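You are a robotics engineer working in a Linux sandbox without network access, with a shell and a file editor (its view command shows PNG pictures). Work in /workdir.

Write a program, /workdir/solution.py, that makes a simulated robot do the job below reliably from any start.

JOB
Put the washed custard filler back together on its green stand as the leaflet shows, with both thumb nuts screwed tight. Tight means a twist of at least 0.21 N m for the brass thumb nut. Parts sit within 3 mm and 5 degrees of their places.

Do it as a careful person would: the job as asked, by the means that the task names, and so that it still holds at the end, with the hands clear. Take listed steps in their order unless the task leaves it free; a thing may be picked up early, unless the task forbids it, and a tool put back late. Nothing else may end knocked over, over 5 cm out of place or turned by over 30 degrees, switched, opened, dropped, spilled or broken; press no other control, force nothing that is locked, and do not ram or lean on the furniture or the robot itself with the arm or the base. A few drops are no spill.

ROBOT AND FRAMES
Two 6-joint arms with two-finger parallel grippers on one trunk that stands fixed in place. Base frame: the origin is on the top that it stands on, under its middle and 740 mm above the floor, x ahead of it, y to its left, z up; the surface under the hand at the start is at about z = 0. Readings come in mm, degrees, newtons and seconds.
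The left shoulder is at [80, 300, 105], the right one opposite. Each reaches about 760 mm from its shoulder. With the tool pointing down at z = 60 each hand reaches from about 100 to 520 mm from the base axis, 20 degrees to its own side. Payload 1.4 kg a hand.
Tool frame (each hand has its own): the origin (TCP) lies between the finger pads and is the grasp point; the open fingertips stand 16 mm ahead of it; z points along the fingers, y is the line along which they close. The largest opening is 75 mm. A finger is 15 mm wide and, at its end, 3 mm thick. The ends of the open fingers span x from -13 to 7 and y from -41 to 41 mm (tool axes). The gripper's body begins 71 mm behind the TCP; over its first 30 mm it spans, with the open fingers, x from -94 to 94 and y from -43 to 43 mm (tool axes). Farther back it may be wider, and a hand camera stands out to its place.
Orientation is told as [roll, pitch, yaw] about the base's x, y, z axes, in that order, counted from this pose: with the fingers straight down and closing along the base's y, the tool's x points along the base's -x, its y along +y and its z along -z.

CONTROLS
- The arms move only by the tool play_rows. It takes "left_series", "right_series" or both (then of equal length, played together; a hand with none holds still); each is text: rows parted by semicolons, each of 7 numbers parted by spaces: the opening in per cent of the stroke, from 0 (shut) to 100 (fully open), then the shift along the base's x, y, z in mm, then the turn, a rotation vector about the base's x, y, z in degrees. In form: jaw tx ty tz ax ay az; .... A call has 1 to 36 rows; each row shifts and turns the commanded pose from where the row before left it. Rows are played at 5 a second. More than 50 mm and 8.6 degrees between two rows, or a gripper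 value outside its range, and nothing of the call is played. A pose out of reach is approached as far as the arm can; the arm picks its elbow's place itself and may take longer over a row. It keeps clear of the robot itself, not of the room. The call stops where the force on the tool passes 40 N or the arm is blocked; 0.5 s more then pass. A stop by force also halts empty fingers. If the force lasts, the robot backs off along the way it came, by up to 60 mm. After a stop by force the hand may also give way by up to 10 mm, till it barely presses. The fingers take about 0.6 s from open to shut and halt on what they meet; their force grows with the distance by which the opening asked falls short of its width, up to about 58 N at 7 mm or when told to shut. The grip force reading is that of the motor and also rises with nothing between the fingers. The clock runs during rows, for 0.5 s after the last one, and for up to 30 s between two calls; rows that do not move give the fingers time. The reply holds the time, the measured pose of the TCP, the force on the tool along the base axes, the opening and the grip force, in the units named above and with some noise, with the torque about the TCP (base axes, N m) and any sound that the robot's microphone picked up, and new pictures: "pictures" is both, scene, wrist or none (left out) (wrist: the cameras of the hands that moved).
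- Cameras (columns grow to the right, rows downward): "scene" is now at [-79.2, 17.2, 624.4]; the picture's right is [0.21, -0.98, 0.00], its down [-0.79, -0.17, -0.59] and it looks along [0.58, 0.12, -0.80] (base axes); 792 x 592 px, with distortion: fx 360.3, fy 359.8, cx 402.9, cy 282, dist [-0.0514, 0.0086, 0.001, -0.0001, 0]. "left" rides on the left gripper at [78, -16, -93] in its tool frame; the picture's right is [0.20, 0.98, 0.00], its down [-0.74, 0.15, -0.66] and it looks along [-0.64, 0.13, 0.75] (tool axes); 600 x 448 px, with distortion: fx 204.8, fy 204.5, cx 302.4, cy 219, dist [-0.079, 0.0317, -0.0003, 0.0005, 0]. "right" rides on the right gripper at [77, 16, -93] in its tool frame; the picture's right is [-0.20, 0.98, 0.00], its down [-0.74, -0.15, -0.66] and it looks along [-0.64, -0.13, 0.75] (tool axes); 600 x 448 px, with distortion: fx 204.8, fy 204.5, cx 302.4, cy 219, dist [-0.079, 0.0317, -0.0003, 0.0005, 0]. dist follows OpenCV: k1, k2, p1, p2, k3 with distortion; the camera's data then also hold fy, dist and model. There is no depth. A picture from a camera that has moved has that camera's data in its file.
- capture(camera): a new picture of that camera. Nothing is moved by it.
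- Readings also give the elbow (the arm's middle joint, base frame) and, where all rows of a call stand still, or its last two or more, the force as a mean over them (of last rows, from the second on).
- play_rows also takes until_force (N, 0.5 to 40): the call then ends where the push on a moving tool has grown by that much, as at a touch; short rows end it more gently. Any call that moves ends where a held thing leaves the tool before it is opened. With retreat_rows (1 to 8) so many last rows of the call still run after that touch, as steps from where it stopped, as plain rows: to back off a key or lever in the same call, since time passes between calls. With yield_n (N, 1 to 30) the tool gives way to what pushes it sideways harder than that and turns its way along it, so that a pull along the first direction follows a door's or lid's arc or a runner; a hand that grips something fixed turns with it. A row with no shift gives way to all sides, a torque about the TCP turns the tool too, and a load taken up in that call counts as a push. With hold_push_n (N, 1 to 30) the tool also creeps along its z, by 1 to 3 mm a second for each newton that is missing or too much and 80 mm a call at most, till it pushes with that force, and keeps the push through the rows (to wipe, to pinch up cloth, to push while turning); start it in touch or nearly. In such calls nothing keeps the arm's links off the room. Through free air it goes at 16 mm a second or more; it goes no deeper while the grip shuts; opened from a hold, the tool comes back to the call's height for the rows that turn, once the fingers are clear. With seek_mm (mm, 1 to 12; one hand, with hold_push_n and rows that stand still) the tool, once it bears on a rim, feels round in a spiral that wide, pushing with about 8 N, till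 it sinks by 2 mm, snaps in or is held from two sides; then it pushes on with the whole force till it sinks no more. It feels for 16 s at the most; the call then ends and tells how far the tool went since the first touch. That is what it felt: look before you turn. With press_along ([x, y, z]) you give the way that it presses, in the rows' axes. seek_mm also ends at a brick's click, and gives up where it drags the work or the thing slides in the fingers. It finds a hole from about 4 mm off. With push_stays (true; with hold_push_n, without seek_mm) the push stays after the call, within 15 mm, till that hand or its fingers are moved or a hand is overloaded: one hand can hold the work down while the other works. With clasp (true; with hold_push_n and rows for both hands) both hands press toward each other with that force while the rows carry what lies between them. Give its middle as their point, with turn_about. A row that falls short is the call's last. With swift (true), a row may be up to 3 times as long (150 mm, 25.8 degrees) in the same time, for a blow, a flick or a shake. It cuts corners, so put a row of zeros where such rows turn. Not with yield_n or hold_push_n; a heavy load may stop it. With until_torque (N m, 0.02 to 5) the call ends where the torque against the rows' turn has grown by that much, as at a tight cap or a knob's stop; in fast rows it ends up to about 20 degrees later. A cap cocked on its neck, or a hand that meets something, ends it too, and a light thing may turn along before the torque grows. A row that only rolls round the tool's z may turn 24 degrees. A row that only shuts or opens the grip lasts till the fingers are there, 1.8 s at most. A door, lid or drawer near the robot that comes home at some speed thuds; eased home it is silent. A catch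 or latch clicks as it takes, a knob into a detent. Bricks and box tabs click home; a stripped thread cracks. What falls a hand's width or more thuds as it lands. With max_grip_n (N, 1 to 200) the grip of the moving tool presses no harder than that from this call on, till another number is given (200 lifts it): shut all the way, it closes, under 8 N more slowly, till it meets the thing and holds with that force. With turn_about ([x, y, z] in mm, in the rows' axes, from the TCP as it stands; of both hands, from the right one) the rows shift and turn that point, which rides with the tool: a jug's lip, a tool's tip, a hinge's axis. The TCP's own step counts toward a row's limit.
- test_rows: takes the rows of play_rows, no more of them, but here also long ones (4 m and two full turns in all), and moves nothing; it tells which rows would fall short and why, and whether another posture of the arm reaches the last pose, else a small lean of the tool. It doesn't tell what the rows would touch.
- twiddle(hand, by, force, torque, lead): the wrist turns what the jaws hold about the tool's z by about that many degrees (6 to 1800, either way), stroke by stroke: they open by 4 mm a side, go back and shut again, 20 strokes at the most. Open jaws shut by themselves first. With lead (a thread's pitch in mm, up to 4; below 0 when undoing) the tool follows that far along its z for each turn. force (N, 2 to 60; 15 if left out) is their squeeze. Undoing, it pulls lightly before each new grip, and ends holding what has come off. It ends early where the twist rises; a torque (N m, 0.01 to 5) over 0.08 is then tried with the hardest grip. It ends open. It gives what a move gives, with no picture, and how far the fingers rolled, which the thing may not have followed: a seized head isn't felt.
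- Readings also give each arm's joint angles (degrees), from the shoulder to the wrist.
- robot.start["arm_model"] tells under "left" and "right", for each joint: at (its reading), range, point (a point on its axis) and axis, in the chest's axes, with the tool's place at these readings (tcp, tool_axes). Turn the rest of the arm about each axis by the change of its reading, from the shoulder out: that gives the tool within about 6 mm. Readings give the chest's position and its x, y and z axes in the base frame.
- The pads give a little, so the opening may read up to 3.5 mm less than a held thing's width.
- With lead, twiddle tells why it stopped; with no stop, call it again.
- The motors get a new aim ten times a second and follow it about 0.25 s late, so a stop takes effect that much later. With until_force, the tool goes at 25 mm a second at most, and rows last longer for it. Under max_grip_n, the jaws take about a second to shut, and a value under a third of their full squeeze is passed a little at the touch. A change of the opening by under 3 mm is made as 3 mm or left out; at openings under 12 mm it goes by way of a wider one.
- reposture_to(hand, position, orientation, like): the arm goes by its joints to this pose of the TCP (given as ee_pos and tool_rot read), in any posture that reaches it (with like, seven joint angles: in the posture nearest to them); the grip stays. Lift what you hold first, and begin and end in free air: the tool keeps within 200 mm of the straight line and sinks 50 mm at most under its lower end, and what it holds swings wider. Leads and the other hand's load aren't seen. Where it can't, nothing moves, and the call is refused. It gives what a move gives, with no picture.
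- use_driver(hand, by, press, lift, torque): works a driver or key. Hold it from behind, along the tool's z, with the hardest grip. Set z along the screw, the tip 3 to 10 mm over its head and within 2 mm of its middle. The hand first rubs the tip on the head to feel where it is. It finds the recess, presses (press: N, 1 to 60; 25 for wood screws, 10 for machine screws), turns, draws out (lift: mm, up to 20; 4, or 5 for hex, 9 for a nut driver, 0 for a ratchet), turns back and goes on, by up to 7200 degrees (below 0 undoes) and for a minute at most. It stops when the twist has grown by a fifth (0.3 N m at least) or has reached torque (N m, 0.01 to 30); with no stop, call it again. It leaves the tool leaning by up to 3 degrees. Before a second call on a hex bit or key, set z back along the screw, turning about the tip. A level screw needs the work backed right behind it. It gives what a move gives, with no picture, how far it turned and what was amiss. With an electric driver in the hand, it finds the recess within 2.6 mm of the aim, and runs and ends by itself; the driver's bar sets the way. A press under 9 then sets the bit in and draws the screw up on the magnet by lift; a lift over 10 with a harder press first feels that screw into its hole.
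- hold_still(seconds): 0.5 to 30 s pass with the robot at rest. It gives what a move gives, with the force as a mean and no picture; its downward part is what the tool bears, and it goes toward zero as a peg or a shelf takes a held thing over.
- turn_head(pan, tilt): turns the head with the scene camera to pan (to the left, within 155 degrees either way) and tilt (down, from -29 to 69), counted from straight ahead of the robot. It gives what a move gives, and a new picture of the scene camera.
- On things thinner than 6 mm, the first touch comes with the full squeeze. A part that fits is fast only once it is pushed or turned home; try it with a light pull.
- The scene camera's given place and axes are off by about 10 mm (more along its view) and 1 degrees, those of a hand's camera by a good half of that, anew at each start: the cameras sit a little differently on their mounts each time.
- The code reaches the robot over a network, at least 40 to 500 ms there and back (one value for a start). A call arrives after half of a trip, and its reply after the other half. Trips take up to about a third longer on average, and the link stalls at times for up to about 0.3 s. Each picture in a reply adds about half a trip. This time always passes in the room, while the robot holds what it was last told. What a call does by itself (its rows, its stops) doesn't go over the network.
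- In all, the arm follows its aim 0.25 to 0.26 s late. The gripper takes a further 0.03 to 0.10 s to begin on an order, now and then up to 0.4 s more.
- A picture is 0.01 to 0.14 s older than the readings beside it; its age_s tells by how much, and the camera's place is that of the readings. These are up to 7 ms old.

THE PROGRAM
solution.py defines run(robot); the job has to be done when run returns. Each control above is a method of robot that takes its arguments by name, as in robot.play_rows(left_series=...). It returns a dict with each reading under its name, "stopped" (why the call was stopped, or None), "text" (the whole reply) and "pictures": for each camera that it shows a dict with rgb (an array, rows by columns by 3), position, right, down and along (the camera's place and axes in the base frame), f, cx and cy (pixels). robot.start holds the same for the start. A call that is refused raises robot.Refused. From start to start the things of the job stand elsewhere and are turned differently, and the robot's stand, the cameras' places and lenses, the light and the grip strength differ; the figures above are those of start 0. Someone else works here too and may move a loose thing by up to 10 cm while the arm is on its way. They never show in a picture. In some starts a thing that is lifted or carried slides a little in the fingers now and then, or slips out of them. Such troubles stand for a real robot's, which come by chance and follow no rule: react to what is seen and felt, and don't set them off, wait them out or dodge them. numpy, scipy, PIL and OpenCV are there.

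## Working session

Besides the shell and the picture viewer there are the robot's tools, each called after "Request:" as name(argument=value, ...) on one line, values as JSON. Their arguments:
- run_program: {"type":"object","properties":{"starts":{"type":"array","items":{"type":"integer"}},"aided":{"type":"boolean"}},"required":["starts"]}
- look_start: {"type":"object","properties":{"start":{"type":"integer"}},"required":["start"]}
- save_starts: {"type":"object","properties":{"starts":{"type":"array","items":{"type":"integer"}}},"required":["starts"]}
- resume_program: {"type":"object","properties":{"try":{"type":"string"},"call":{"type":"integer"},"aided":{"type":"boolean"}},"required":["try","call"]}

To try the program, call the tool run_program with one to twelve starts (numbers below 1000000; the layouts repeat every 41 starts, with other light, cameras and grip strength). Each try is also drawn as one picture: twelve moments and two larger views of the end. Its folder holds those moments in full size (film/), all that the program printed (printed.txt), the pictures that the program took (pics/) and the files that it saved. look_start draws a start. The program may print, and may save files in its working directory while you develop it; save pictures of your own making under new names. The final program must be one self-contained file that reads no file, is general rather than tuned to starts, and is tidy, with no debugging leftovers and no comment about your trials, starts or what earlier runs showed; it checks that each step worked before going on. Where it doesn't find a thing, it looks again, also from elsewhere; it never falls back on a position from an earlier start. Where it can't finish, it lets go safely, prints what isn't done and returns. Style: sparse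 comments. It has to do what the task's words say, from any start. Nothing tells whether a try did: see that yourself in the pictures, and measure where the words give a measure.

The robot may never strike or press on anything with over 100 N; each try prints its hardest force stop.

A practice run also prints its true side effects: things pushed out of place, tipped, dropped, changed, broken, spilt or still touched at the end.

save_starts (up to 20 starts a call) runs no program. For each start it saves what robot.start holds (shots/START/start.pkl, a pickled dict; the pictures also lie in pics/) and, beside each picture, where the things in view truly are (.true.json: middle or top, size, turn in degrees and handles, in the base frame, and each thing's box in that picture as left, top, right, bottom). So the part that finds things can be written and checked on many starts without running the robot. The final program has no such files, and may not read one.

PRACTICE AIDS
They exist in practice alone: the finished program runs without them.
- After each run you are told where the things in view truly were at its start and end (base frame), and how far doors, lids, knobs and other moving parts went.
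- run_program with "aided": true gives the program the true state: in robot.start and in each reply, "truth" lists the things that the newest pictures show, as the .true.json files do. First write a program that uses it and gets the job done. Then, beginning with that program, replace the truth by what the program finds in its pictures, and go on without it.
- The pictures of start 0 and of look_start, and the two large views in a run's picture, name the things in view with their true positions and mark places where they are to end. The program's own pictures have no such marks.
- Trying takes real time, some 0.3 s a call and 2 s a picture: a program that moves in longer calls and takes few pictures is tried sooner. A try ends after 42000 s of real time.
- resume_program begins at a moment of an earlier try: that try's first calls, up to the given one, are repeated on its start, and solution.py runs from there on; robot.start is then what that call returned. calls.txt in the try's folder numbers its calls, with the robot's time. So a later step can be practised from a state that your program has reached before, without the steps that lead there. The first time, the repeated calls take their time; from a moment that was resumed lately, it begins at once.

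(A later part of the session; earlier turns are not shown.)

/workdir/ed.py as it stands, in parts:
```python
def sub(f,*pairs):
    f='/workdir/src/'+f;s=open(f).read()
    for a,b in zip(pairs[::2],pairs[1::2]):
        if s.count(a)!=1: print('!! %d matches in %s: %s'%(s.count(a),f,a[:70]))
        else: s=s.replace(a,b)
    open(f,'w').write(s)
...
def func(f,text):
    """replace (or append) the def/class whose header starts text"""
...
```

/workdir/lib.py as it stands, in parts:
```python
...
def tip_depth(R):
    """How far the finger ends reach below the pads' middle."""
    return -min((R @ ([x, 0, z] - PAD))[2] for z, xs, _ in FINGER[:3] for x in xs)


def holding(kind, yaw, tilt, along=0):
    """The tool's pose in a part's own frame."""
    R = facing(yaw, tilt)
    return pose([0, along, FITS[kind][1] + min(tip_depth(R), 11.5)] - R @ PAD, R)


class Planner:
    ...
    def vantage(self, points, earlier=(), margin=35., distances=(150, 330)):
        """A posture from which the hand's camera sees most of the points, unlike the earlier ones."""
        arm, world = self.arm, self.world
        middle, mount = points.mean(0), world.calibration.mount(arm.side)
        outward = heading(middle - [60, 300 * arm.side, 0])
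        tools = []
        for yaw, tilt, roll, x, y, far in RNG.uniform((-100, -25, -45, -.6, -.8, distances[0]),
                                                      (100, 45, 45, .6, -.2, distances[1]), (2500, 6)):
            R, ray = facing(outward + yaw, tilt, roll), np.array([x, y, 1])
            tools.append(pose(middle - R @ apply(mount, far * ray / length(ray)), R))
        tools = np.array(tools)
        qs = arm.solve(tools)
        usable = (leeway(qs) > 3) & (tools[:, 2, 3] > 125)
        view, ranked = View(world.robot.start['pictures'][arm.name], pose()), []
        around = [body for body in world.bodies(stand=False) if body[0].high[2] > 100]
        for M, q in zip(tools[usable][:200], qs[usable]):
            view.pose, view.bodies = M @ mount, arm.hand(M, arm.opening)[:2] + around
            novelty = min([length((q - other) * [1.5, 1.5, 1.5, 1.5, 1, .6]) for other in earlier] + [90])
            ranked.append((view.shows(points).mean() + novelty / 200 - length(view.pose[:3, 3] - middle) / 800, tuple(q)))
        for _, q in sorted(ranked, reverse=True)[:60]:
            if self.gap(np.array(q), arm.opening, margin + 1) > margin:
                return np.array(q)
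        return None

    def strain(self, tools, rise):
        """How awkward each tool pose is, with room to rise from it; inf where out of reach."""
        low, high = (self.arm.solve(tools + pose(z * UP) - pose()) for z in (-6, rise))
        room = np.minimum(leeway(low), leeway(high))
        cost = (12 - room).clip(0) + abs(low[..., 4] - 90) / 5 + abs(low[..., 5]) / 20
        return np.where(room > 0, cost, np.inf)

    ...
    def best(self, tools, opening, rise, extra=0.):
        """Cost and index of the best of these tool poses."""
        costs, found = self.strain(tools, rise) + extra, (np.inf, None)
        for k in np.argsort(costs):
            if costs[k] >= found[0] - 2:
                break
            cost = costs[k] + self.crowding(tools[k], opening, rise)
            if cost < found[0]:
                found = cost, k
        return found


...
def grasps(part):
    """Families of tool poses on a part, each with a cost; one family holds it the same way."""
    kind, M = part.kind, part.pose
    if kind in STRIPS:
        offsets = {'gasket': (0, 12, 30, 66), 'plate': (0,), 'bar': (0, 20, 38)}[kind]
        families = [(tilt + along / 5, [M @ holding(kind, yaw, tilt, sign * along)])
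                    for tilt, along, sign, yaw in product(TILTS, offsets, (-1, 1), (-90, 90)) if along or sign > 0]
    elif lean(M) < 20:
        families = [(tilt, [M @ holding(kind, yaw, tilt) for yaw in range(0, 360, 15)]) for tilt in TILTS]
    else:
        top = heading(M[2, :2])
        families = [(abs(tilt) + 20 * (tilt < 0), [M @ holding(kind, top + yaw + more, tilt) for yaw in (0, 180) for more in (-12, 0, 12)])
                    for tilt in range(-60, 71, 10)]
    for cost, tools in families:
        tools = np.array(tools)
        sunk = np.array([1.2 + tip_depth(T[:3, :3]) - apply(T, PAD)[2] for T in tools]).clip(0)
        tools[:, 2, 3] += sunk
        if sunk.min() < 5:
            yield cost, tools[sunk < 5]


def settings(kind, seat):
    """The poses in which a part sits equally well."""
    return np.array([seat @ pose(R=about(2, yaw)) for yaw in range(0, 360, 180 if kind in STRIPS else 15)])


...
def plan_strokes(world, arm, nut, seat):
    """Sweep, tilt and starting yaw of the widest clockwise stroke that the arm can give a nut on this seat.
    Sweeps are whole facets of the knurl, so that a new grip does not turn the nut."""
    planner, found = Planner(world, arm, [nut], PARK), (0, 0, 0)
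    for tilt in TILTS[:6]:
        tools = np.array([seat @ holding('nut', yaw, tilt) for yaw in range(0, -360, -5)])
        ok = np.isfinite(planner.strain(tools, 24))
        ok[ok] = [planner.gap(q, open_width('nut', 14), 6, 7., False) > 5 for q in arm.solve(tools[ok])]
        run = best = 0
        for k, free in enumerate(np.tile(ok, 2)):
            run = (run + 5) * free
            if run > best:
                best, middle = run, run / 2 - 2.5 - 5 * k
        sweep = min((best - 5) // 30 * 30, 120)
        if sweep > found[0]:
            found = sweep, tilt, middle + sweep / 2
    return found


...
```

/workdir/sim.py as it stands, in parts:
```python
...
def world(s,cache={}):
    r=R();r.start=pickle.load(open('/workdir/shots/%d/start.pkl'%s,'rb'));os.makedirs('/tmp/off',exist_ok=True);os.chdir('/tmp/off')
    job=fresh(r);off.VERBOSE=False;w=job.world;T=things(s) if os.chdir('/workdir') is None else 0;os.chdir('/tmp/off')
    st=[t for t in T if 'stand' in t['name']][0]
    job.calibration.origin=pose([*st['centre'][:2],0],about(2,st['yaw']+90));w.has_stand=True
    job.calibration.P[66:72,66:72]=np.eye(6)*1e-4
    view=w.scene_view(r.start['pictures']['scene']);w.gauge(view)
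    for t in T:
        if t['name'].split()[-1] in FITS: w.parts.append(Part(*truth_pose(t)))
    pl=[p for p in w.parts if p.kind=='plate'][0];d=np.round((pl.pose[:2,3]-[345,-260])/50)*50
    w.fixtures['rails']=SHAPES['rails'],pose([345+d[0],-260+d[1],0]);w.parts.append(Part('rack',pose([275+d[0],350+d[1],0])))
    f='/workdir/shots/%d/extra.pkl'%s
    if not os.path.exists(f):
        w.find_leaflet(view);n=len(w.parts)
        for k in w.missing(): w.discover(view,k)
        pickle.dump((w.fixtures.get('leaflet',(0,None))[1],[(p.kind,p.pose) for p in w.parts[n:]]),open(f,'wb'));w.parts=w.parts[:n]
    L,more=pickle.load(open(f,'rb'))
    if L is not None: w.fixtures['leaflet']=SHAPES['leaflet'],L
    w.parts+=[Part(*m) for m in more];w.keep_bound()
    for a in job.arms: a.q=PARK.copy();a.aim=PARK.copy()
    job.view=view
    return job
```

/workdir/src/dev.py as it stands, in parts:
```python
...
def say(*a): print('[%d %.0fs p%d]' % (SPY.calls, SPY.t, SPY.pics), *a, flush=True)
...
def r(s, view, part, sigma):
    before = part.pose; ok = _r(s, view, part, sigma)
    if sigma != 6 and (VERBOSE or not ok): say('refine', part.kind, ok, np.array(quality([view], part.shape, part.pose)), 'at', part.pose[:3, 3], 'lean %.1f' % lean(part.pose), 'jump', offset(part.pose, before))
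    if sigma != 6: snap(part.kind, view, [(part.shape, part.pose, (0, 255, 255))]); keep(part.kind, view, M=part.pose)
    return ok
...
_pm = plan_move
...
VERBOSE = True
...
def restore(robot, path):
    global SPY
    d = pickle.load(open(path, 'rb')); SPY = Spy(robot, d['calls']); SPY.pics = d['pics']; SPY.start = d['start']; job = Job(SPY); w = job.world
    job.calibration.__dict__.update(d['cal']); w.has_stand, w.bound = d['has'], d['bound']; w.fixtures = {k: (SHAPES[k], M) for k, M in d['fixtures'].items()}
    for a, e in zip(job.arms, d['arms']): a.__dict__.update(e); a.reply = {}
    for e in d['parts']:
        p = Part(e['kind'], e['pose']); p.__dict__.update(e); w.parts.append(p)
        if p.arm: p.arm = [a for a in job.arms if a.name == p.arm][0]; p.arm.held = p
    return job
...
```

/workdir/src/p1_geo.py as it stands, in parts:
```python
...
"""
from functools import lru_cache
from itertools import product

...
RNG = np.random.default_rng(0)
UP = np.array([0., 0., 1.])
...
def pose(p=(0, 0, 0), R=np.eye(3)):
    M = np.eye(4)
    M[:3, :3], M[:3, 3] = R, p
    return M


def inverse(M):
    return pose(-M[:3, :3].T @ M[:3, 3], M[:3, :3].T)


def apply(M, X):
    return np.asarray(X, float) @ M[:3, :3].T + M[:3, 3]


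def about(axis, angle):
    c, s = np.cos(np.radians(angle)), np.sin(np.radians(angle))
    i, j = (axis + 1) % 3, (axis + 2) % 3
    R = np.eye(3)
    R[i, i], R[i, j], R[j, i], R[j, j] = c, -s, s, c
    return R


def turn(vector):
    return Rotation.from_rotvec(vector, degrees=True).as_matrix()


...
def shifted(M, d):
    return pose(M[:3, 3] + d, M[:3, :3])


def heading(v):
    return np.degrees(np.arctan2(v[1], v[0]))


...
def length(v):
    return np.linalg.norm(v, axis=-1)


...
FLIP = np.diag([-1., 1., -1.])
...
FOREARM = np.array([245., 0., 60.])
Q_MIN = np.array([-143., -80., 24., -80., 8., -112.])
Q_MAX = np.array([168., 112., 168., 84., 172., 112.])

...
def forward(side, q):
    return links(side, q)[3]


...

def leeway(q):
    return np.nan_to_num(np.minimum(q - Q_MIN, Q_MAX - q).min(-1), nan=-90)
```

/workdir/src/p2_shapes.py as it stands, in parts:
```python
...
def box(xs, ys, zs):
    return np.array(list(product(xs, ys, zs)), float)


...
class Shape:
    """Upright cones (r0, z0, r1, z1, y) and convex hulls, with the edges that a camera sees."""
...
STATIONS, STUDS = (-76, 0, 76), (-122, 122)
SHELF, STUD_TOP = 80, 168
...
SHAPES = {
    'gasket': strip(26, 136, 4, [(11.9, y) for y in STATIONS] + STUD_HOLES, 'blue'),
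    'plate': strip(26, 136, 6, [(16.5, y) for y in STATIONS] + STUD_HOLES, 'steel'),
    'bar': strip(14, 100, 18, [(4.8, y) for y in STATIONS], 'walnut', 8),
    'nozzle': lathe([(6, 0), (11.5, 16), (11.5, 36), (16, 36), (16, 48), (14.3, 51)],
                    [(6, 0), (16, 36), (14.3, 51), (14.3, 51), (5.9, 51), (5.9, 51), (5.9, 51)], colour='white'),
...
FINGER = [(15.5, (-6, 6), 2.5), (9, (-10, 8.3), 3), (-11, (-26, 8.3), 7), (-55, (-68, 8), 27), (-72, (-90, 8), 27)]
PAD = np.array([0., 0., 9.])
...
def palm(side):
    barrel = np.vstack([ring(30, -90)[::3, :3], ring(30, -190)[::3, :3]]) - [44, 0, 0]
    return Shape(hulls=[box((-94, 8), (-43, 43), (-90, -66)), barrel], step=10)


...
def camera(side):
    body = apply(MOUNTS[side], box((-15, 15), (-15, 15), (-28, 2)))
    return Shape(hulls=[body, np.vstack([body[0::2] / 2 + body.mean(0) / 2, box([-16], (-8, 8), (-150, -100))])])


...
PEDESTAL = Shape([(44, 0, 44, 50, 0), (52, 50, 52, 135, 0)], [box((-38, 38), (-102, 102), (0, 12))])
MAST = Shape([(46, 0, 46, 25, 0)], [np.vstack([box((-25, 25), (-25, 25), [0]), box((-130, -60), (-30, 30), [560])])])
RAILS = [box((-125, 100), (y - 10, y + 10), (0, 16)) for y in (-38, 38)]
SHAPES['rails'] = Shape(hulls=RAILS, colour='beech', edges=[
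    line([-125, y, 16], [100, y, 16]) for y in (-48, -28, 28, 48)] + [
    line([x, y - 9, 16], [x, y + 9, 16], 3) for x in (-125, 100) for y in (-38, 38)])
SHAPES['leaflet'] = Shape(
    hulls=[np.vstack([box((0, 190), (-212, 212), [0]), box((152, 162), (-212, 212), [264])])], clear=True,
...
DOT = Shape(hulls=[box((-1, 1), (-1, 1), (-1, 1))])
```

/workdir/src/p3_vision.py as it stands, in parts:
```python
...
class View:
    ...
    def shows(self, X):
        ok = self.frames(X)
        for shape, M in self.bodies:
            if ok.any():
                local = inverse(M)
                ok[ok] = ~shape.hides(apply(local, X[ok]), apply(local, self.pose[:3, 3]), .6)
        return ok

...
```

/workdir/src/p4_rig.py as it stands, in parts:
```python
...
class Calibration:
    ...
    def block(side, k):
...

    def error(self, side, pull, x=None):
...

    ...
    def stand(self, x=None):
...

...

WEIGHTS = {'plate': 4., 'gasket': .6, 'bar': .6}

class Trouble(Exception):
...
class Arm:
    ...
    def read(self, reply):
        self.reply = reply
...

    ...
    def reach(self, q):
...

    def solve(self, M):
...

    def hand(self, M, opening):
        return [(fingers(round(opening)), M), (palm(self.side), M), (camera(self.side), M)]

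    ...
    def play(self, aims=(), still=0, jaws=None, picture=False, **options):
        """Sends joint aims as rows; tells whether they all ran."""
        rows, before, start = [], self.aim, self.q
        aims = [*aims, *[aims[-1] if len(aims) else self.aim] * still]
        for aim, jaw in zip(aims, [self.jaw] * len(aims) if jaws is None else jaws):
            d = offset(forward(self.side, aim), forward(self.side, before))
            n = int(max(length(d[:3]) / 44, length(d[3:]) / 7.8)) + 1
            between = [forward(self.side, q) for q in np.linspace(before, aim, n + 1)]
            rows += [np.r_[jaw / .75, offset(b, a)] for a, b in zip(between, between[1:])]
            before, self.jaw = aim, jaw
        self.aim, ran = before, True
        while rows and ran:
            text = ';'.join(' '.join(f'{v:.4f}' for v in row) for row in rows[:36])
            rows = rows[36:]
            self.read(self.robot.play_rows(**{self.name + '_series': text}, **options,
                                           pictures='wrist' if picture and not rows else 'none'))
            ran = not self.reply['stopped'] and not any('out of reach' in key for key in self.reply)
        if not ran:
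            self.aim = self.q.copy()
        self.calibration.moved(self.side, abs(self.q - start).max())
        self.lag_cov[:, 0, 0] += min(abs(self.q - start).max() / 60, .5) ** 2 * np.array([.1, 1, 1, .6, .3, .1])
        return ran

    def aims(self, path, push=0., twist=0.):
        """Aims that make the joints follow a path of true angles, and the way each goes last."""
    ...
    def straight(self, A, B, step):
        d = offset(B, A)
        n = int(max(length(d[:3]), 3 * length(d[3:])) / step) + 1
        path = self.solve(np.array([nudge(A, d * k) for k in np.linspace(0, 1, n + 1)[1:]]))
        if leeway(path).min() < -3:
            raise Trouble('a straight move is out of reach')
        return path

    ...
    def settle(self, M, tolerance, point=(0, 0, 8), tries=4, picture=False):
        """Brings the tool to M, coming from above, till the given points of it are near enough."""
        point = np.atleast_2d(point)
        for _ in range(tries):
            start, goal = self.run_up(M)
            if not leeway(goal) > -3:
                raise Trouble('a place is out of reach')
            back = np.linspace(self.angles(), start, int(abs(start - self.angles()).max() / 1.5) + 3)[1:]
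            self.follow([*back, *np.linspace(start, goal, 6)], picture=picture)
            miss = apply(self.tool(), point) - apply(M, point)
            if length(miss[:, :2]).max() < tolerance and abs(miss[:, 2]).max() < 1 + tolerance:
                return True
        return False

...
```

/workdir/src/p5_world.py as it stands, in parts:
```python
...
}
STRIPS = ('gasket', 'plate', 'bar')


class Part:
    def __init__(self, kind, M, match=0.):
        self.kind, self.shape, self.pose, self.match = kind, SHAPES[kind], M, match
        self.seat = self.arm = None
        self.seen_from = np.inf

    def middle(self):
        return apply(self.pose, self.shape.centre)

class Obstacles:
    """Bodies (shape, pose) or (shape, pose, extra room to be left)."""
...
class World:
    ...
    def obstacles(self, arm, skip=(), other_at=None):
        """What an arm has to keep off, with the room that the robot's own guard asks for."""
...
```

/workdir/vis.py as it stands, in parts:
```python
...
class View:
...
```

View /tmp/m.png

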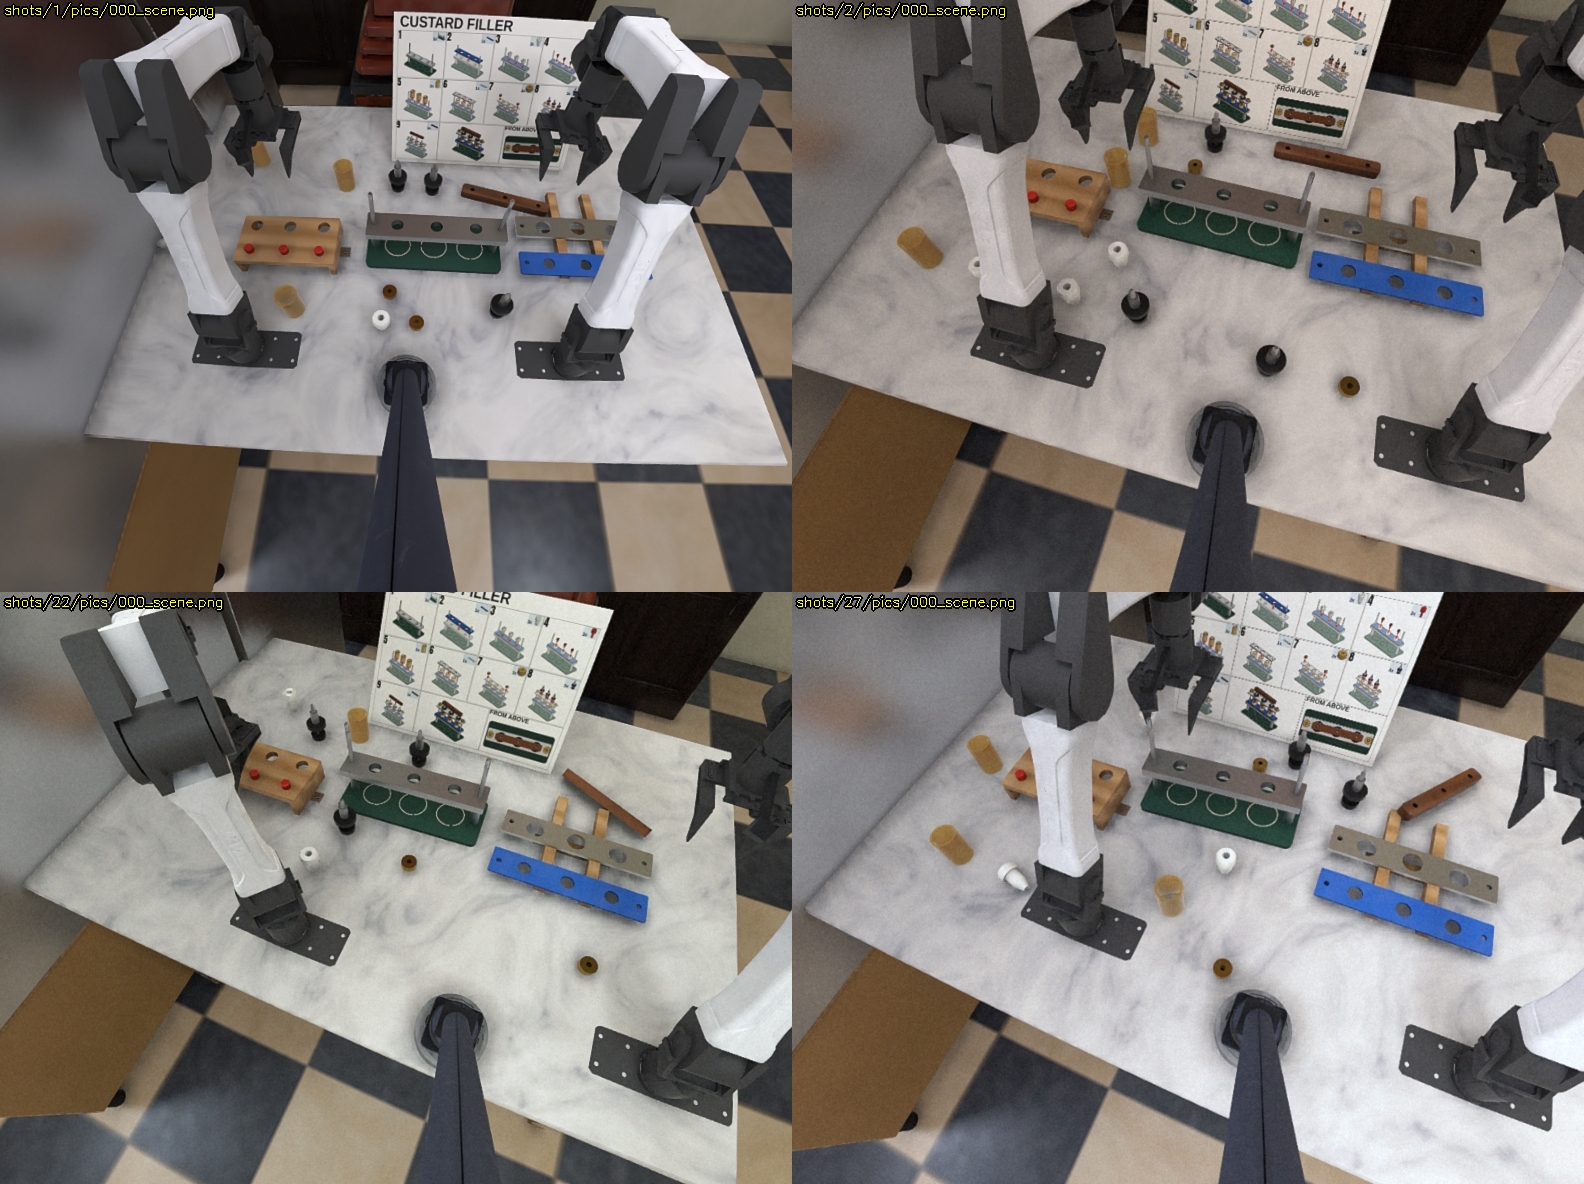

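```bash
cd /workdir && cp -r src /workdir/src_old43 && cat > src/p6_plan.py <<'E'


# ---------------------------------------------------------------- planning

PARK = np.array([0., -55., 110., 65., 90., 0.])
# Width in the fingers, how low they reach on it, their squeeze, and the height of its foot where it
# meets its guides, where it is let go and where it sits.
Fit = namedtuple('Fit', 'width reach squeeze entry release seat')
FITS = {
    'gasket': Fit(52, -3, 30, STUD_TOP, 85, SHELF), 'nozzle': Fit(32, 37.5, 25, 84, 73, 48),
    'valve': Fit(18, 24.5, 25, 99, 88, 77.3), 'barrel': Fit(43, 38, 22, 99, 84, 84),
    'plate': Fit(52, -4, 200, STUD_TOP, 146, 146), 'nut': Fit(28, 3.5, 30, STUD_TOP, 159.5, 159.5),
    'piston': Fit(16, 46, 40, 152, 118.6, 118.6), 'bar': Fit(28, 2.5, 50, 205.6, 188.1, 188.1),
}
CLAMPED, PITCH = 152, 1.25
TILTS = (10, 17, 24, 31, 38, 45, 53)
LEAN = 8


def parked(arm):
    return abs(arm.angles() - PARK).max() < 8


def facing(yaw, tilt, roll=0):
    return about(2, yaw) @ about(1, -tilt) @ about(0, roll) @ FLIP


def tip_depth(R):
    """How far the finger ends reach below the pads' middle."""
    return -min((R @ ([x, 0, z] - PAD))[2] for z, xs, _ in FINGER[:3] for x in xs)


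def holding(kind, yaw, tilt, along=0):
    """The tool's pose in a part's own frame."""
    R = facing(yaw, tilt)
    return pose([0, along, FITS[kind].reach + min(tip_depth(R), 11.5)] - R @ PAD, R)


def width(kind, grip):
    """The width between the pads of a part whose pose in the tool's frame is grip."""
    return 18 if kind == 'bar' and abs(grip[1, 2]) > .7 else FITS[kind].width


class Planner:
    def __init__(self, world, arm, skip=(), other_at=None):
        self.world, self.arm = world, arm
        bodies = world.obstacles(arm, skip, other_at)
        self.obstacles, self.for_upper = Obstacles(bodies), Obstacles([b for b in bodies if b[0] is not PEDESTAL])
        self.for_load = Obstacles([body[:2] for body in bodies])

    def gap(self, q, opening, enough=25., fingers_up=0., load=True):
        arm = self.arm
        tips, *rest, upper, fore, wrist = arm.bodies(q, opening)
        hand = [(tips[0], shifted(tips[1], fingers_up * UP)), *rest, wrist]
        least = self.for_upper.gap([upper], self.obstacles.gap([*hand, fore], enough), False)
        if load and arm.held:
            hand.append((arm.held.shape, tips[1] @ arm.grip))
            least = self.for_load.gap(hand[-1:], least)
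        return Obstacles([(*upper, 14)]).gap(hand, least, False)

    def passable(self, stops, margin, ends):
        arm = self.arm
        path = np.vstack([np.linspace(a, b, int(abs(b - a).max() / 2.5) + 2)[1:] for a, b in zip(stops, stops[1:])])
        tips = np.array([forward(arm.side, q)[:3, 3] for q in (stops[0], *path)])
        along = np.cumsum(length(np.diff(tips, axis=0)))
        need = np.minimum(margin, np.minimum(ends[0] + .2 * along, ends[1] + .2 * (along[-1] - along)) - 2)
        return all(self.gap(path[k], arm.span(), need[k] + 1) >= need[k] for k in RNG.permutation(len(path)))

    def route(self, goal, margin=25.):
        arm = self.arm
        start = arm.angles()
        ends = [self.gap(q, arm.span(), margin) for q in (start, goal)]
        options = [[start, goal]]
        for k in range(240):
            raised = np.zeros((2, 6))
            raised[:, 1:4] = RNG.uniform([-45, -35, -20], [5, 30, 15], (2, 3)) * (k + 12) / 150
            raised[:, 4:] = RNG.normal(0, k / 12, (2, 2))
            between = np.array([RNG.uniform(0, .15), RNG.uniform(.85, 1)] if k % 3 else [RNG.uniform(.1, .9)])
            vias = start + np.outer(between, goal - start) + raised[:len(between)]
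            options.append([start, *arm.within(vias), goal])
        options.sort(key=lambda stops: length(np.diff(stops, axis=0) * [1, 1, 1, .6, .5, .3]).sum())
        for allowed in (margin, margin / 2, 6):
            for stops in options:
                if self.passable(stops, allowed, ends):
                    return stops
        raise Trouble(f'no free way for the {arm.name} arm')

    def vantage(self, points, earlier=(), margin=35., distances=(150, 360)):
        """A posture from which the hand's camera sees most of the points, unlike the earlier ones."""
        arm, world = self.arm, self.world
        middle, mount = points.mean(0), world.calibration.mount(arm.side)
        outward, tools = heading(arm.outward(middle)), []
        for yaw, tilt, roll, x, y, far in RNG.uniform((-100, -35, -45, -.6, -.8, distances[0]),
                                                      (100, 50, 45, .6, -.2, distances[1]), (3000, 6)):
            R, ray = facing(outward + yaw, tilt, roll), np.array([x, y, 1])
            tools.append(pose(middle - R @ apply(mount, far * ray / length(ray)), R))
        tools = np.array(tools)
        qs = arm.solve(tools)
        usable = (arm.room(qs) > 4) & (tools[:, 2, 3] > 125)
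        view, ranked = View(world.robot.start['pictures'][arm.name], pose()), []
        around = [body for body in world.bodies(stand=False) if body[0].high[2] > 100]
        for M, q in zip(tools[usable][:200], qs[usable]):
            view.pose, view.bodies = M @ mount, arm.hand(M, arm.opening)[:2] + around
            novelty = min([length((q - other) * [1.5, 1.5, 1.5, 1.5, 1, .6]) for other in earlier] + [90])
            score = view.shows(points).mean() + novelty / 200 - length(view.pose[:3, 3] - middle) / 800
            ranked.append((score, tuple(q)))
        for _, q in sorted(ranked, reverse=True):
            if self.gap(np.array(q), arm.opening, margin + 1) > margin:
                return np.array(q)
        raise Trouble(f'the {arm.name} hand has nowhere to look from')

    def strain(self, tools, rise, kind=None):
        """How awkward each tool pose is, with room to rise from it; inf where out of reach."""
        arm, raised = self.arm, tools + pose(rise * UP) - pose()
        q = arm.solve(tools)
        low, high = arm.room(q), arm.room(arm.solve(raised))
        leaning = arm.room(arm.solve(arm.leaned(raised, LEAN, PAD, kind in STRIPS)))
        cost = (14 - np.minimum(low, high)).clip(0, 30) + abs(q[:, 4] - 90) / 5 + abs(q[:, 5]) / 20
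        return np.where((low > 2) & (np.maximum(high, leaning) > 2), cost + 12 * (high < 2), np.inf)

    def crowding(self, M, opening, rise, kind=None):
        """How tight it is round the hand on its way up from M; inf where it would touch."""
        least = 16.
        for z in np.linspace(0, rise, int(rise / 25) + 2):
            q = self.arm.solve(self.arm.eased(shifted(M, z * UP), LEAN, PAD, kind in STRIPS))
            least = self.gap(q, opening, least, 7., False)
            if not least >= 4:
                return np.inf
        return 120 * (1 / least - 1 / 16)

    def best(self, tools, opening, rise, kind=None, extra=0.):
        """Cost and index of the best of these tool poses."""
        costs, found = self.strain(tools, rise, kind) + extra, (np.inf, None)
        for k in np.argsort(costs):
            if costs[k] >= found[0] - 2:
                break
            cost = costs[k] + self.crowding(tools[k], opening, rise, kind)
            if cost < found[0]:
                found = cost, k
        return found

    def setting(self, kind, grip, places, rise):
        """Cost and index of the best of these poses for a part that is held so."""
        return self.best(places @ inverse(grip), width(kind, grip) + 12, rise, kind)


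@lru_cache(maxsize=None)
def strip_holds(kind):
    shape, holds = SHAPES[kind], []
    offsets = {'gasket': (12, 30, 48, 66), 'plate': (12, 28, 44), 'bar': (15, 30, 44, 58)}[kind]
    for tilt, along, yaw, roll in product((-38, -35, -31, -24, -17, 0, 28, 35, *TILTS),
                                          (0, *offsets, *np.negative(offsets)), (-90, 90), (0, -90, 90)):
        M = pose(shape.centre, about(1, roll)) @ pose(-shape.centre) @ holding(kind, yaw, tilt, along)
        hand = [(palm(1), M), (camera(1), M), (camera(-1), M)]
        if (kind == 'bar' or not roll) and Obstacles([(shape, pose())]).gap(hand, 7, False) > 6:
            holds.append((abs(tilt) + abs(along) / (2 if kind == 'plate' else 5), M))
    return holds


def grasps(part):
    """Families of tool poses on a part, each with a cost; one family holds it the same way."""
    kind, M = part.kind, part.pose
    if kind in STRIPS:
        families = [(cost, [hold]) for cost, hold in strip_holds(kind)]
    elif abs(M[2, 2]) > .9:
        families = [(abs(tilt) + 15 * (tilt < 10), [holding(kind, yaw, tilt + 180 * (M[2, 2] < 0))
                                                    for yaw in range(0, 360, 15)])
                    for tilt in (-38, -31, -22, -12, 0, *TILTS)]
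    else:
        families = [(abs(tilt), [holding(kind, heading(M[2, :2]) + yaw, tilt) for yaw in (0, -15, 15, 180, 165, 195)])
                    for tilt in range(-130, 131, 10)]
    for cost, holds in families:
        tools = M @ np.array(holds)
        sunk = np.array([1.2 + tip_depth(T[:3, :3]) - apply(T, PAD)[2] for T in tools]).clip(0)
        tools[:, 2, 3] += sunk
        usable = (sunk < 10) & (tools[:, 2, 2] < -.5)
        for failed in part.failed:
            usable &= abs(tools - failed)[:, :3, :3].max((1, 2)) > .2
        if usable.any():
            yield cost, tools[usable]


def settings(kind, seat):
    """The poses in which a part sits equally well."""
    return np.array([seat @ pose(R=about(2, yaw)) for yaw in range(0, 360, 180 if kind in STRIPS else 15)])


def plan_move(world, part, places, rise, arms=None):
    """Cost, arm and grasp of the best way to bring the part to one of the places."""
    kind, found = part.kind, (np.inf, None, None)
    for arm in arms or world.arms:
        planner, options = Planner(world, arm, [part], PARK), []
        for cost, tools in grasps(part):
            bound = cost + planner.strain(tools, 40, kind).min()
            if bound < found[0]:
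                ends = places @ inverse(part.pose) @ tools[0]
                options.append((bound + planner.strain(ends, rise, kind).min(), cost, tools))
        for bound, cost, tools in sorted(options, key=lambda option: option[0]):
            if bound >= found[0] - 2:
                break
            pick, k = planner.best(tools, width(kind, inverse(tools[0]) @ part.pose) + 18, 40, kind)
            if k is not None:
                cost += pick + planner.setting(kind, inverse(tools[k]) @ part.pose, places, rise)[0]
                if cost < found[0]:
                    found = cost, arm, tools[k]
    return found


def rests(world, part):
    """Free places to put a part down, the handiest first; each is a set of like poses."""
    kind, shape = part.kind, part.shape
    things = Obstacles([(MAST, pose()), *(body for body in world.bodies([part]) if body[0] is not RAILS)])
    if kind in STRIPS and 'rails' in world.fixtures:
        for yaw, y, x in product((0, -20, 20), (0, -20, 20), (-90, -50, 0, 50)):
            M = world.fixtures['rails'][1] @ pose([x, y, RAILS.high[2]], about(2, yaw))
            if things.gap([(shape, M)], 21, False) > 20:
                yield settings(kind, M)
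    things, spots = Obstacles([(MAST, pose()), *world.bodies([part])]), []
    for x, y in product(range(150, 520, 25), range(-300, int(world.bound) - 80, 25)):
        room = things.gap([(DOT, pose([x, y, 10]))], 90, False)
        if room > 50:
            spots.append((length([x - 280, y]) / 6 - room, x, y))
    taken = []
    for _, x, y in sorted(spots):
        if len(taken) < 8 and all(length([x - a, y - b]) > 70 for a, b in taken):
            taken.append((x, y))
    for tilt, (x, y) in product(ATTITUDES[kind][:1 if kind in STRIPS else 2], taken):
        for yaw in range(0, 360, 30) if tilt or kind in STRIPS else [0]:
            M = pose([x, y, 0], about(2, yaw)) @ lying(kind, tilt)
            if (tilt or kind != 'valve') and things.gap([(shape, M)], 21, False) > 20:
                yield settings(kind, M)


def onward(world, part, stops, places, rise):
    """Whether the part could be brought to one of the places if it were put down at these stops."""
    state = part.pose, part.arm, part.failed
    part.pose, part.arm, part.failed = stops[0], None, []
    cost = plan_move(world, part, places, rise)[0]
    part.pose, part.arm, part.failed = state
    return cost < np.inf


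def plan_strokes(world, arm, nut, seat):
    """Sweep, tilt and starting yaw of the widest clockwise stroke that the arm can give a nut on this seat.
    Sweeps are whole facets of the knurl, so that a new grip does not turn the nut."""
    planner, found = Planner(world, arm, [nut], PARK), (0, 0, 0)
    for tilt in TILTS[:6]:
        tools = np.array([seat @ holding('nut', yaw, tilt) for yaw in range(0, -360, -5)])
        low, high = arm.solve(tools), arm.solve(tools + pose(8 * UP) - pose())
        ok = np.minimum(arm.room(low), arm.room(high)) > 4
        ok[ok] = [planner.gap(q, FITS['nut'].width + 14, 8, 7., False) > 7 for q in low[ok]]
        run = best = 0
        for k, free in enumerate(np.tile(ok, 2)):
            run = (run + 5) * free
            if run > best:
                best, middle = run, run / 2 - 2.5 - 5 * k
        sweep = min((best - 5) // 30 * 30, 120)
        if sweep > found[0]:
            found = sweep, tilt, middle + sweep / 2
    return found
E
cat > /tmp/e.py <<'E'
from ed import *
sub('p1_geo.py','from functools','from collections import namedtuple\nfrom functools','from itertools import product','from itertools import permutations, product',
'''Q_MIN = np.array([-143., -80., 24., -80., 8., -112.])
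Q_MAX = np.array([168., 112., 168., 84., 172., 112.])''','''Q_MIN = np.array([-144., -84., 22., -84., 6., -114.7])
Q_MAX = np.array([169., 114., 171., 84.8, 174., 114.7])''','''

def leeway(q):
    return np.nan_to_num(np.minimum(q - Q_MIN, Q_MAX - q).min(-1), nan=-90)
''','')
sub('p2_shapes.py','''RAILS = [box((-125, 100), (y - 10, y + 10), (0, 16)) for y in (-38, 38)]
SHAPES['rails'] = Shape(hulls=RAILS, colour='beech', edges=[''','''RAILS = Shape(hulls=[box((-125, 100), (y - 10, y + 10), (0, 16)) for y in (-38, 38)], colour='beech', edges=[''',"SHAPES['leaflet'] = Shape(","LEAFLET = Shape(")
s=open('src/p5_world.py').read().replace("SHAPES['rails']","RAILS").replace("SHAPES['leaflet']","LEAFLET");open('src/p5_world.py','w').write(s)
sub('dev.py',"{k: (SHAPES[k], M) for","{k: (dict(rails=RAILS, leaflet=LEAFLET)[k], M) for")
sub('p5_world.py',"STRIPS = ('gasket', 'plate', 'bar')\n","""STRIPS = ('gasket', 'plate', 'bar')
# How far each kind is tipped over in the ways that it can come to rest.
ATTITUDES = {'gasket': (0,), 'plate': (0,), 'rack': (0,), 'bar': (0, 90, 45, -45), 'valve': (0, 88, 180),
             'piston': (0, 80, 110), 'barrel': (0, 90), 'nut': (0, 90, 180), 'nozzle': (0, 78, 180)}


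def lying(kind, tilt):
    \"\"\"The pose of a part that rests on z = 0, tipped so far, with its middle over the origin.\"\"\"
    shape, R = SHAPES[kind], about(1, tilt)
    return pose([*-(R @ shape.centre)[:2], -(shape.corners @ R[2]).min()], R)
""","        self.seen_from = np.inf\n","        self.seen_from, self.failed = np.inf, []\n")
sub('p4_rig.py',"{'plate': 4., 'gasket': .6, 'bar': .6}","{'plate': 1.5, 'gasket': .5, 'bar': .6}",
'''    def hand(self, M, opening):''','''    def limits(self):
        shift = self.calibration.error(self.side, 0) - self.lag[:, 0]
        return Q_MIN + shift, Q_MAX + shift

    def room(self, q):
        low, high = self.limits()
        return np.nan_to_num(np.minimum(q - low, high - q).min(-1), nan=-90)

    def within(self, q):
        low, high = self.limits()
        return q.clip(low + 2, high - 2)

    def outward(self, X):
        d = (X - [60, 300 * self.side, 0]) * [1, 1, 0]
        return d / length(d)[..., None]

    def leaned(self, tools, angles, pivot, sideways):
        """Tool poses leaned outward about a point of the tool; if sideways, only along the line of the grip."""
        R = tools[:, :3, :3]
        point = tools[:, :3, 3] + R @ pivot
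        way = self.outward(point)
        if sideways:
            way = R[:, :, 1] * np.sign((R[:, :, 1] * way).sum(1))[:, None]
        tools = tools.copy()
        tools[:, :3, :3] = turn(np.cross(way, UP) * np.reshape(angles, (-1, 1))) @ R
        tools[:, :3, 3] = point - tools[:, :3, :3] @ pivot
        return tools

    def eased(self, M, most, pivot=PAD, sideways=False):
        """M, leaned as little as it takes to be in reach."""
        angles = np.arange(0, most + .1, .5)
        tools = self.leaned(np.tile(M, (len(angles), 1, 1)), angles, pivot, sideways)
        return tools[self.room(self.solve(tools)).clip(None, 2).argmax()]

    def span(self):
        return self.opening if self.held else self.jaw

    def hand(self, M, opening):''',
"        aims = [*aims, *[aims[-1] if len(aims) else self.aim] * still]\n","        aims = np.clip([*aims, *[aims[-1] if len(aims) else self.aim] * still], Q_MIN, Q_MAX)\n",
"if leeway(path).min() < -3:","if self.room(path).min() < -3:","if not leeway(goal) > -3:","if not self.room(goal) > -3:")
func('dev.py','''
def plan_move(world, part, places, rise, arms=None):
    t = time.process_time(); r = _pm(world, part, places, rise, arms)
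    if VERBOSE: say('plan', part.kind, part.pose[:2, 3].round(), 'cost %.0f' % r[0], '' if r[1] is None else (r[1].name, r[1].solve(r[2]).round(), holdinfo(part, r[2])), '%.1fs' % (time.process_time() - t))
    return r
def holdinfo(part, T):
    H = inverse(part.pose) @ T; t = np.degrees(np.arctan2(-H[2, 0], -H[2, 2]))
    return '%.0f' % t + ('/%.0f' % apply(H, PAD)[1] if part.kind in STRIPS else '') + 'f' * bool(abs(H[2, 1]) > .7)
''')
E
PYTHONPATH=. python /tmp/e.py; sed -i "s/SHAPES\['rails'\]/RAILS/; s/SHAPES\['leaflet'\]/LEAFLET/" sim.py; cat > t3.py <<'E'
from sim import *
E4=float(os.environ.get('E4',0))
for s in map(int,sys.argv[1:]):
    t0=time.time();job=world(s);w=job.world;out=[]
    for side in (1,-1): job.calibration.x[job.calibration.block(side,0)][3]=E4
    for kind,ys in (('gasket',[0]),('nozzle',STATIONS),('valve',STATIONS),('barrel',STATIONS),('plate',[0]),('nut',STUDS),('piston',STATIONS),('bar',[0])):
      ys=list(ys);F=FITS[kind];rise=F.entry-F.release+12
      while ys:
        P=[p for p in w.parts if p.kind==kind and p.seat is None]
        pl=lambda y:job.calibration.stand()@settings(kind,pose([0,y,F.release]))
        if P:
            C={(i,y):plan_move(w,p,pl(y),rise) for i,p in enumerate(P) for y in ys}
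            perm=min(permutations(ys),key=lambda pm:sum(min(C[i,y][0],200) for i,y in zip(range(len(P)),pm)))
            i,y=min(zip(range(len(P)),perm),key=lambda k:C[k][0]);p=P[i];c,a,T=C[i,y]
            if c<np.inf:
                if kind in STRIPS or c>70 or holdinfo(p,T)[0]=='-': out.append('%s:%s%.0f(%s)'%(kind[:3],a.name[0].upper(),c,holdinfo(p,T)))
            else:
                t=time.time();r=None
                for n,stops in enumerate(rests(w,p)):
                    c,a,T=plan_move(w,p,stops,40)
                    if c<np.inf and onward(w,p,stops,pl(y),rise): r=n;break
                out.append(kind.upper()+'!' if r is None else '%s:relay%d%s(%s)'%(kind[:3],r,a.name[0].upper(),holdinfo(p,T)))
        else: p=Part(kind,pose());w.parts.append(p);y=ys[0]
        ys.remove(y);p.seat=pose([0,y,F.seat if kind!='nut' else 152])
        if kind=='nut':
            sw=max(int(plan_strokes(w,a,p,job.calibration.stand()@pose([0,y,152]))[0]) for a in job.arms)
            if sw<120: out.append('sweep%d'%sw)
    print(s,' '.join(out),'%.0fs'%(time.time()-t0),flush=True)
E
cat > all.sh <<'E'
#!/bin/bash
(python $1 $(seq 0 2 ${2:-40}) > /tmp/a.txt 2>&1 & python $1 $(seq 1 2 ${2:-40}) > /tmp/b.txt 2>&1; wait); sort -n -s /tmp/a.txt /tmp/b.txt
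E
chmod +x all.sh; ./all.sh t3.py
```

```text
0 gas:L65(24/66) pla:R50(28/0) bar:R56(38/0) 5s
1 gas:R53(10/0) noz:relay8L(110) bar:L83(-22) pla:R42(17/-0) bar:R59(28/-0) 6s
2 gas:L81(17/66) NOZZLE! pla:R59(31/-0) bar:R70(45/-0) 16s
3 gas:R79(35/-66) pla:R57(28/-0) bar:L78(45/58) 5s
4 gas:R57(10/0) pla:R52(24/-0) nut:relay0L(-12) bar:R56(35/0) 5s
5 gas:R61(10/0) pla:R59(-24/-0) bar:R85(45/15) 5s
6 gas:L64(10/0) pla:L69(24/-0) bar:L102(35/58) 5s
7 gas:L56(10/0) pla:L55(10/0) bar:R114(45/58) 6s
8 gas:R47(10/0) pla:R37(17/-0) sweep60 bar:R48(24/0) 6s
9 gas:R56(10/0) pla:R44(17/-0) bar:R60(31/0) 5s
10 gas:L63(10/-30) pla:L72(24/-0) NUT! bar:relay0R(-0/0) 24s
11 gas:R78(35/-66) NOZZLE! pla:R56(28/-0) bar:R93(38/44) 16s
12 gas:L64(10/0) pla:L70(24/-0) bar:R88(45/58) 6s
13 gas:R57(10/0) BARREL! pla:R43(17/-0) bar:R53(28/0) 16s
14 gas:L80(17/66) pla:R61(31/-0) pis:L107(-22) bar:R67(45/0) 5s
15 gas:R103(24/-66) pla:R68(38/-12) bar:R57(45/-15) 5s
16 gas:L66(10/0) pla:L90(28/-12) bar:R78(45/-58) 5s
17 gas:R57(-17/12) pla:R51(-17/-0) bar:R75(-31/-30) 5s
18 gas:L71(24/66) pla:R60(31/-0) bar:R71(45/-15) 5s
19 gas:R55(10/0) pla:R44(17/-0) bar:R36(36/44f) 5s
20 gas:R80(35/-66) pla:R57(31/0) bar:R62(38/0) 5s
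21 gas:R76(35/-66) pla:R53(28/-0) bar:R105(38/-30) 5s
22 gas:L65(10/0) noz:L57(-12) pla:L69(24/-0) BAR! 40s
23 gas:R57(-17/12) pla:R50(-17/-0) BAR! 39s
24 gas:R76(35/-66) NOZZLE! pla:R53(28/-0) bar:R71(35/0) 14s
25 gas:L64(10/0) pla:L73(24/-0) bar:R91(53/-58) 5s
26 gas:R55(10/0) pla:R43(17/-0) bar:R58(31/0) 5s
27 gas:L69(31/-66) NOZZLE! pla:L55(28/-0) bar:R83(45/-58) 12s
28 gas:L52(-0/0) pla:L54(10/0) bar:relay0R(-0/0) 5s
29 gas:R84(38/-66) pla:R61(31/0) bar:R73(38/30) 5s
30 gas:R72(-17/-66) pla:R57(28/-0) bar:L56(38/15) 5s
31 gas:R68(28/-66) pla:R48(24/-0) bar:R55(31/-0) 5s
32 gas:R58(-17/12) pla:R51(-17/-0) bar:R71(-31/30) 5s
33 gas:R76(35/-66) noz:L58(-12) pla:R54(24/-0) bar:R90(38/-58) 6s
34 gas:L64(10/0) pla:L70(24/-0) bar:R116(45/-44) 5s
35 gas:L82(17/66) pla:L105(38/12) bar:R121(45/-0) 5s
36 gas:L81(17/66) BARREL! pla:R73(38/-12) NUT! bar:R86(45/15) 30s
37 gas:R77(35/-66) pla:R53(31/0) bar:L65(45/-0) 5s
38 gas:L80(17/66) pla:R69(35/-12) bar:R68(45/-15) 5s
39 gas:L56(10/0) pla:L56(10/0) bar:R115(53/30) 4s
40 gas:R84(38/-66) pla:R63(31/0) bar:R78(45/0) 5s
```

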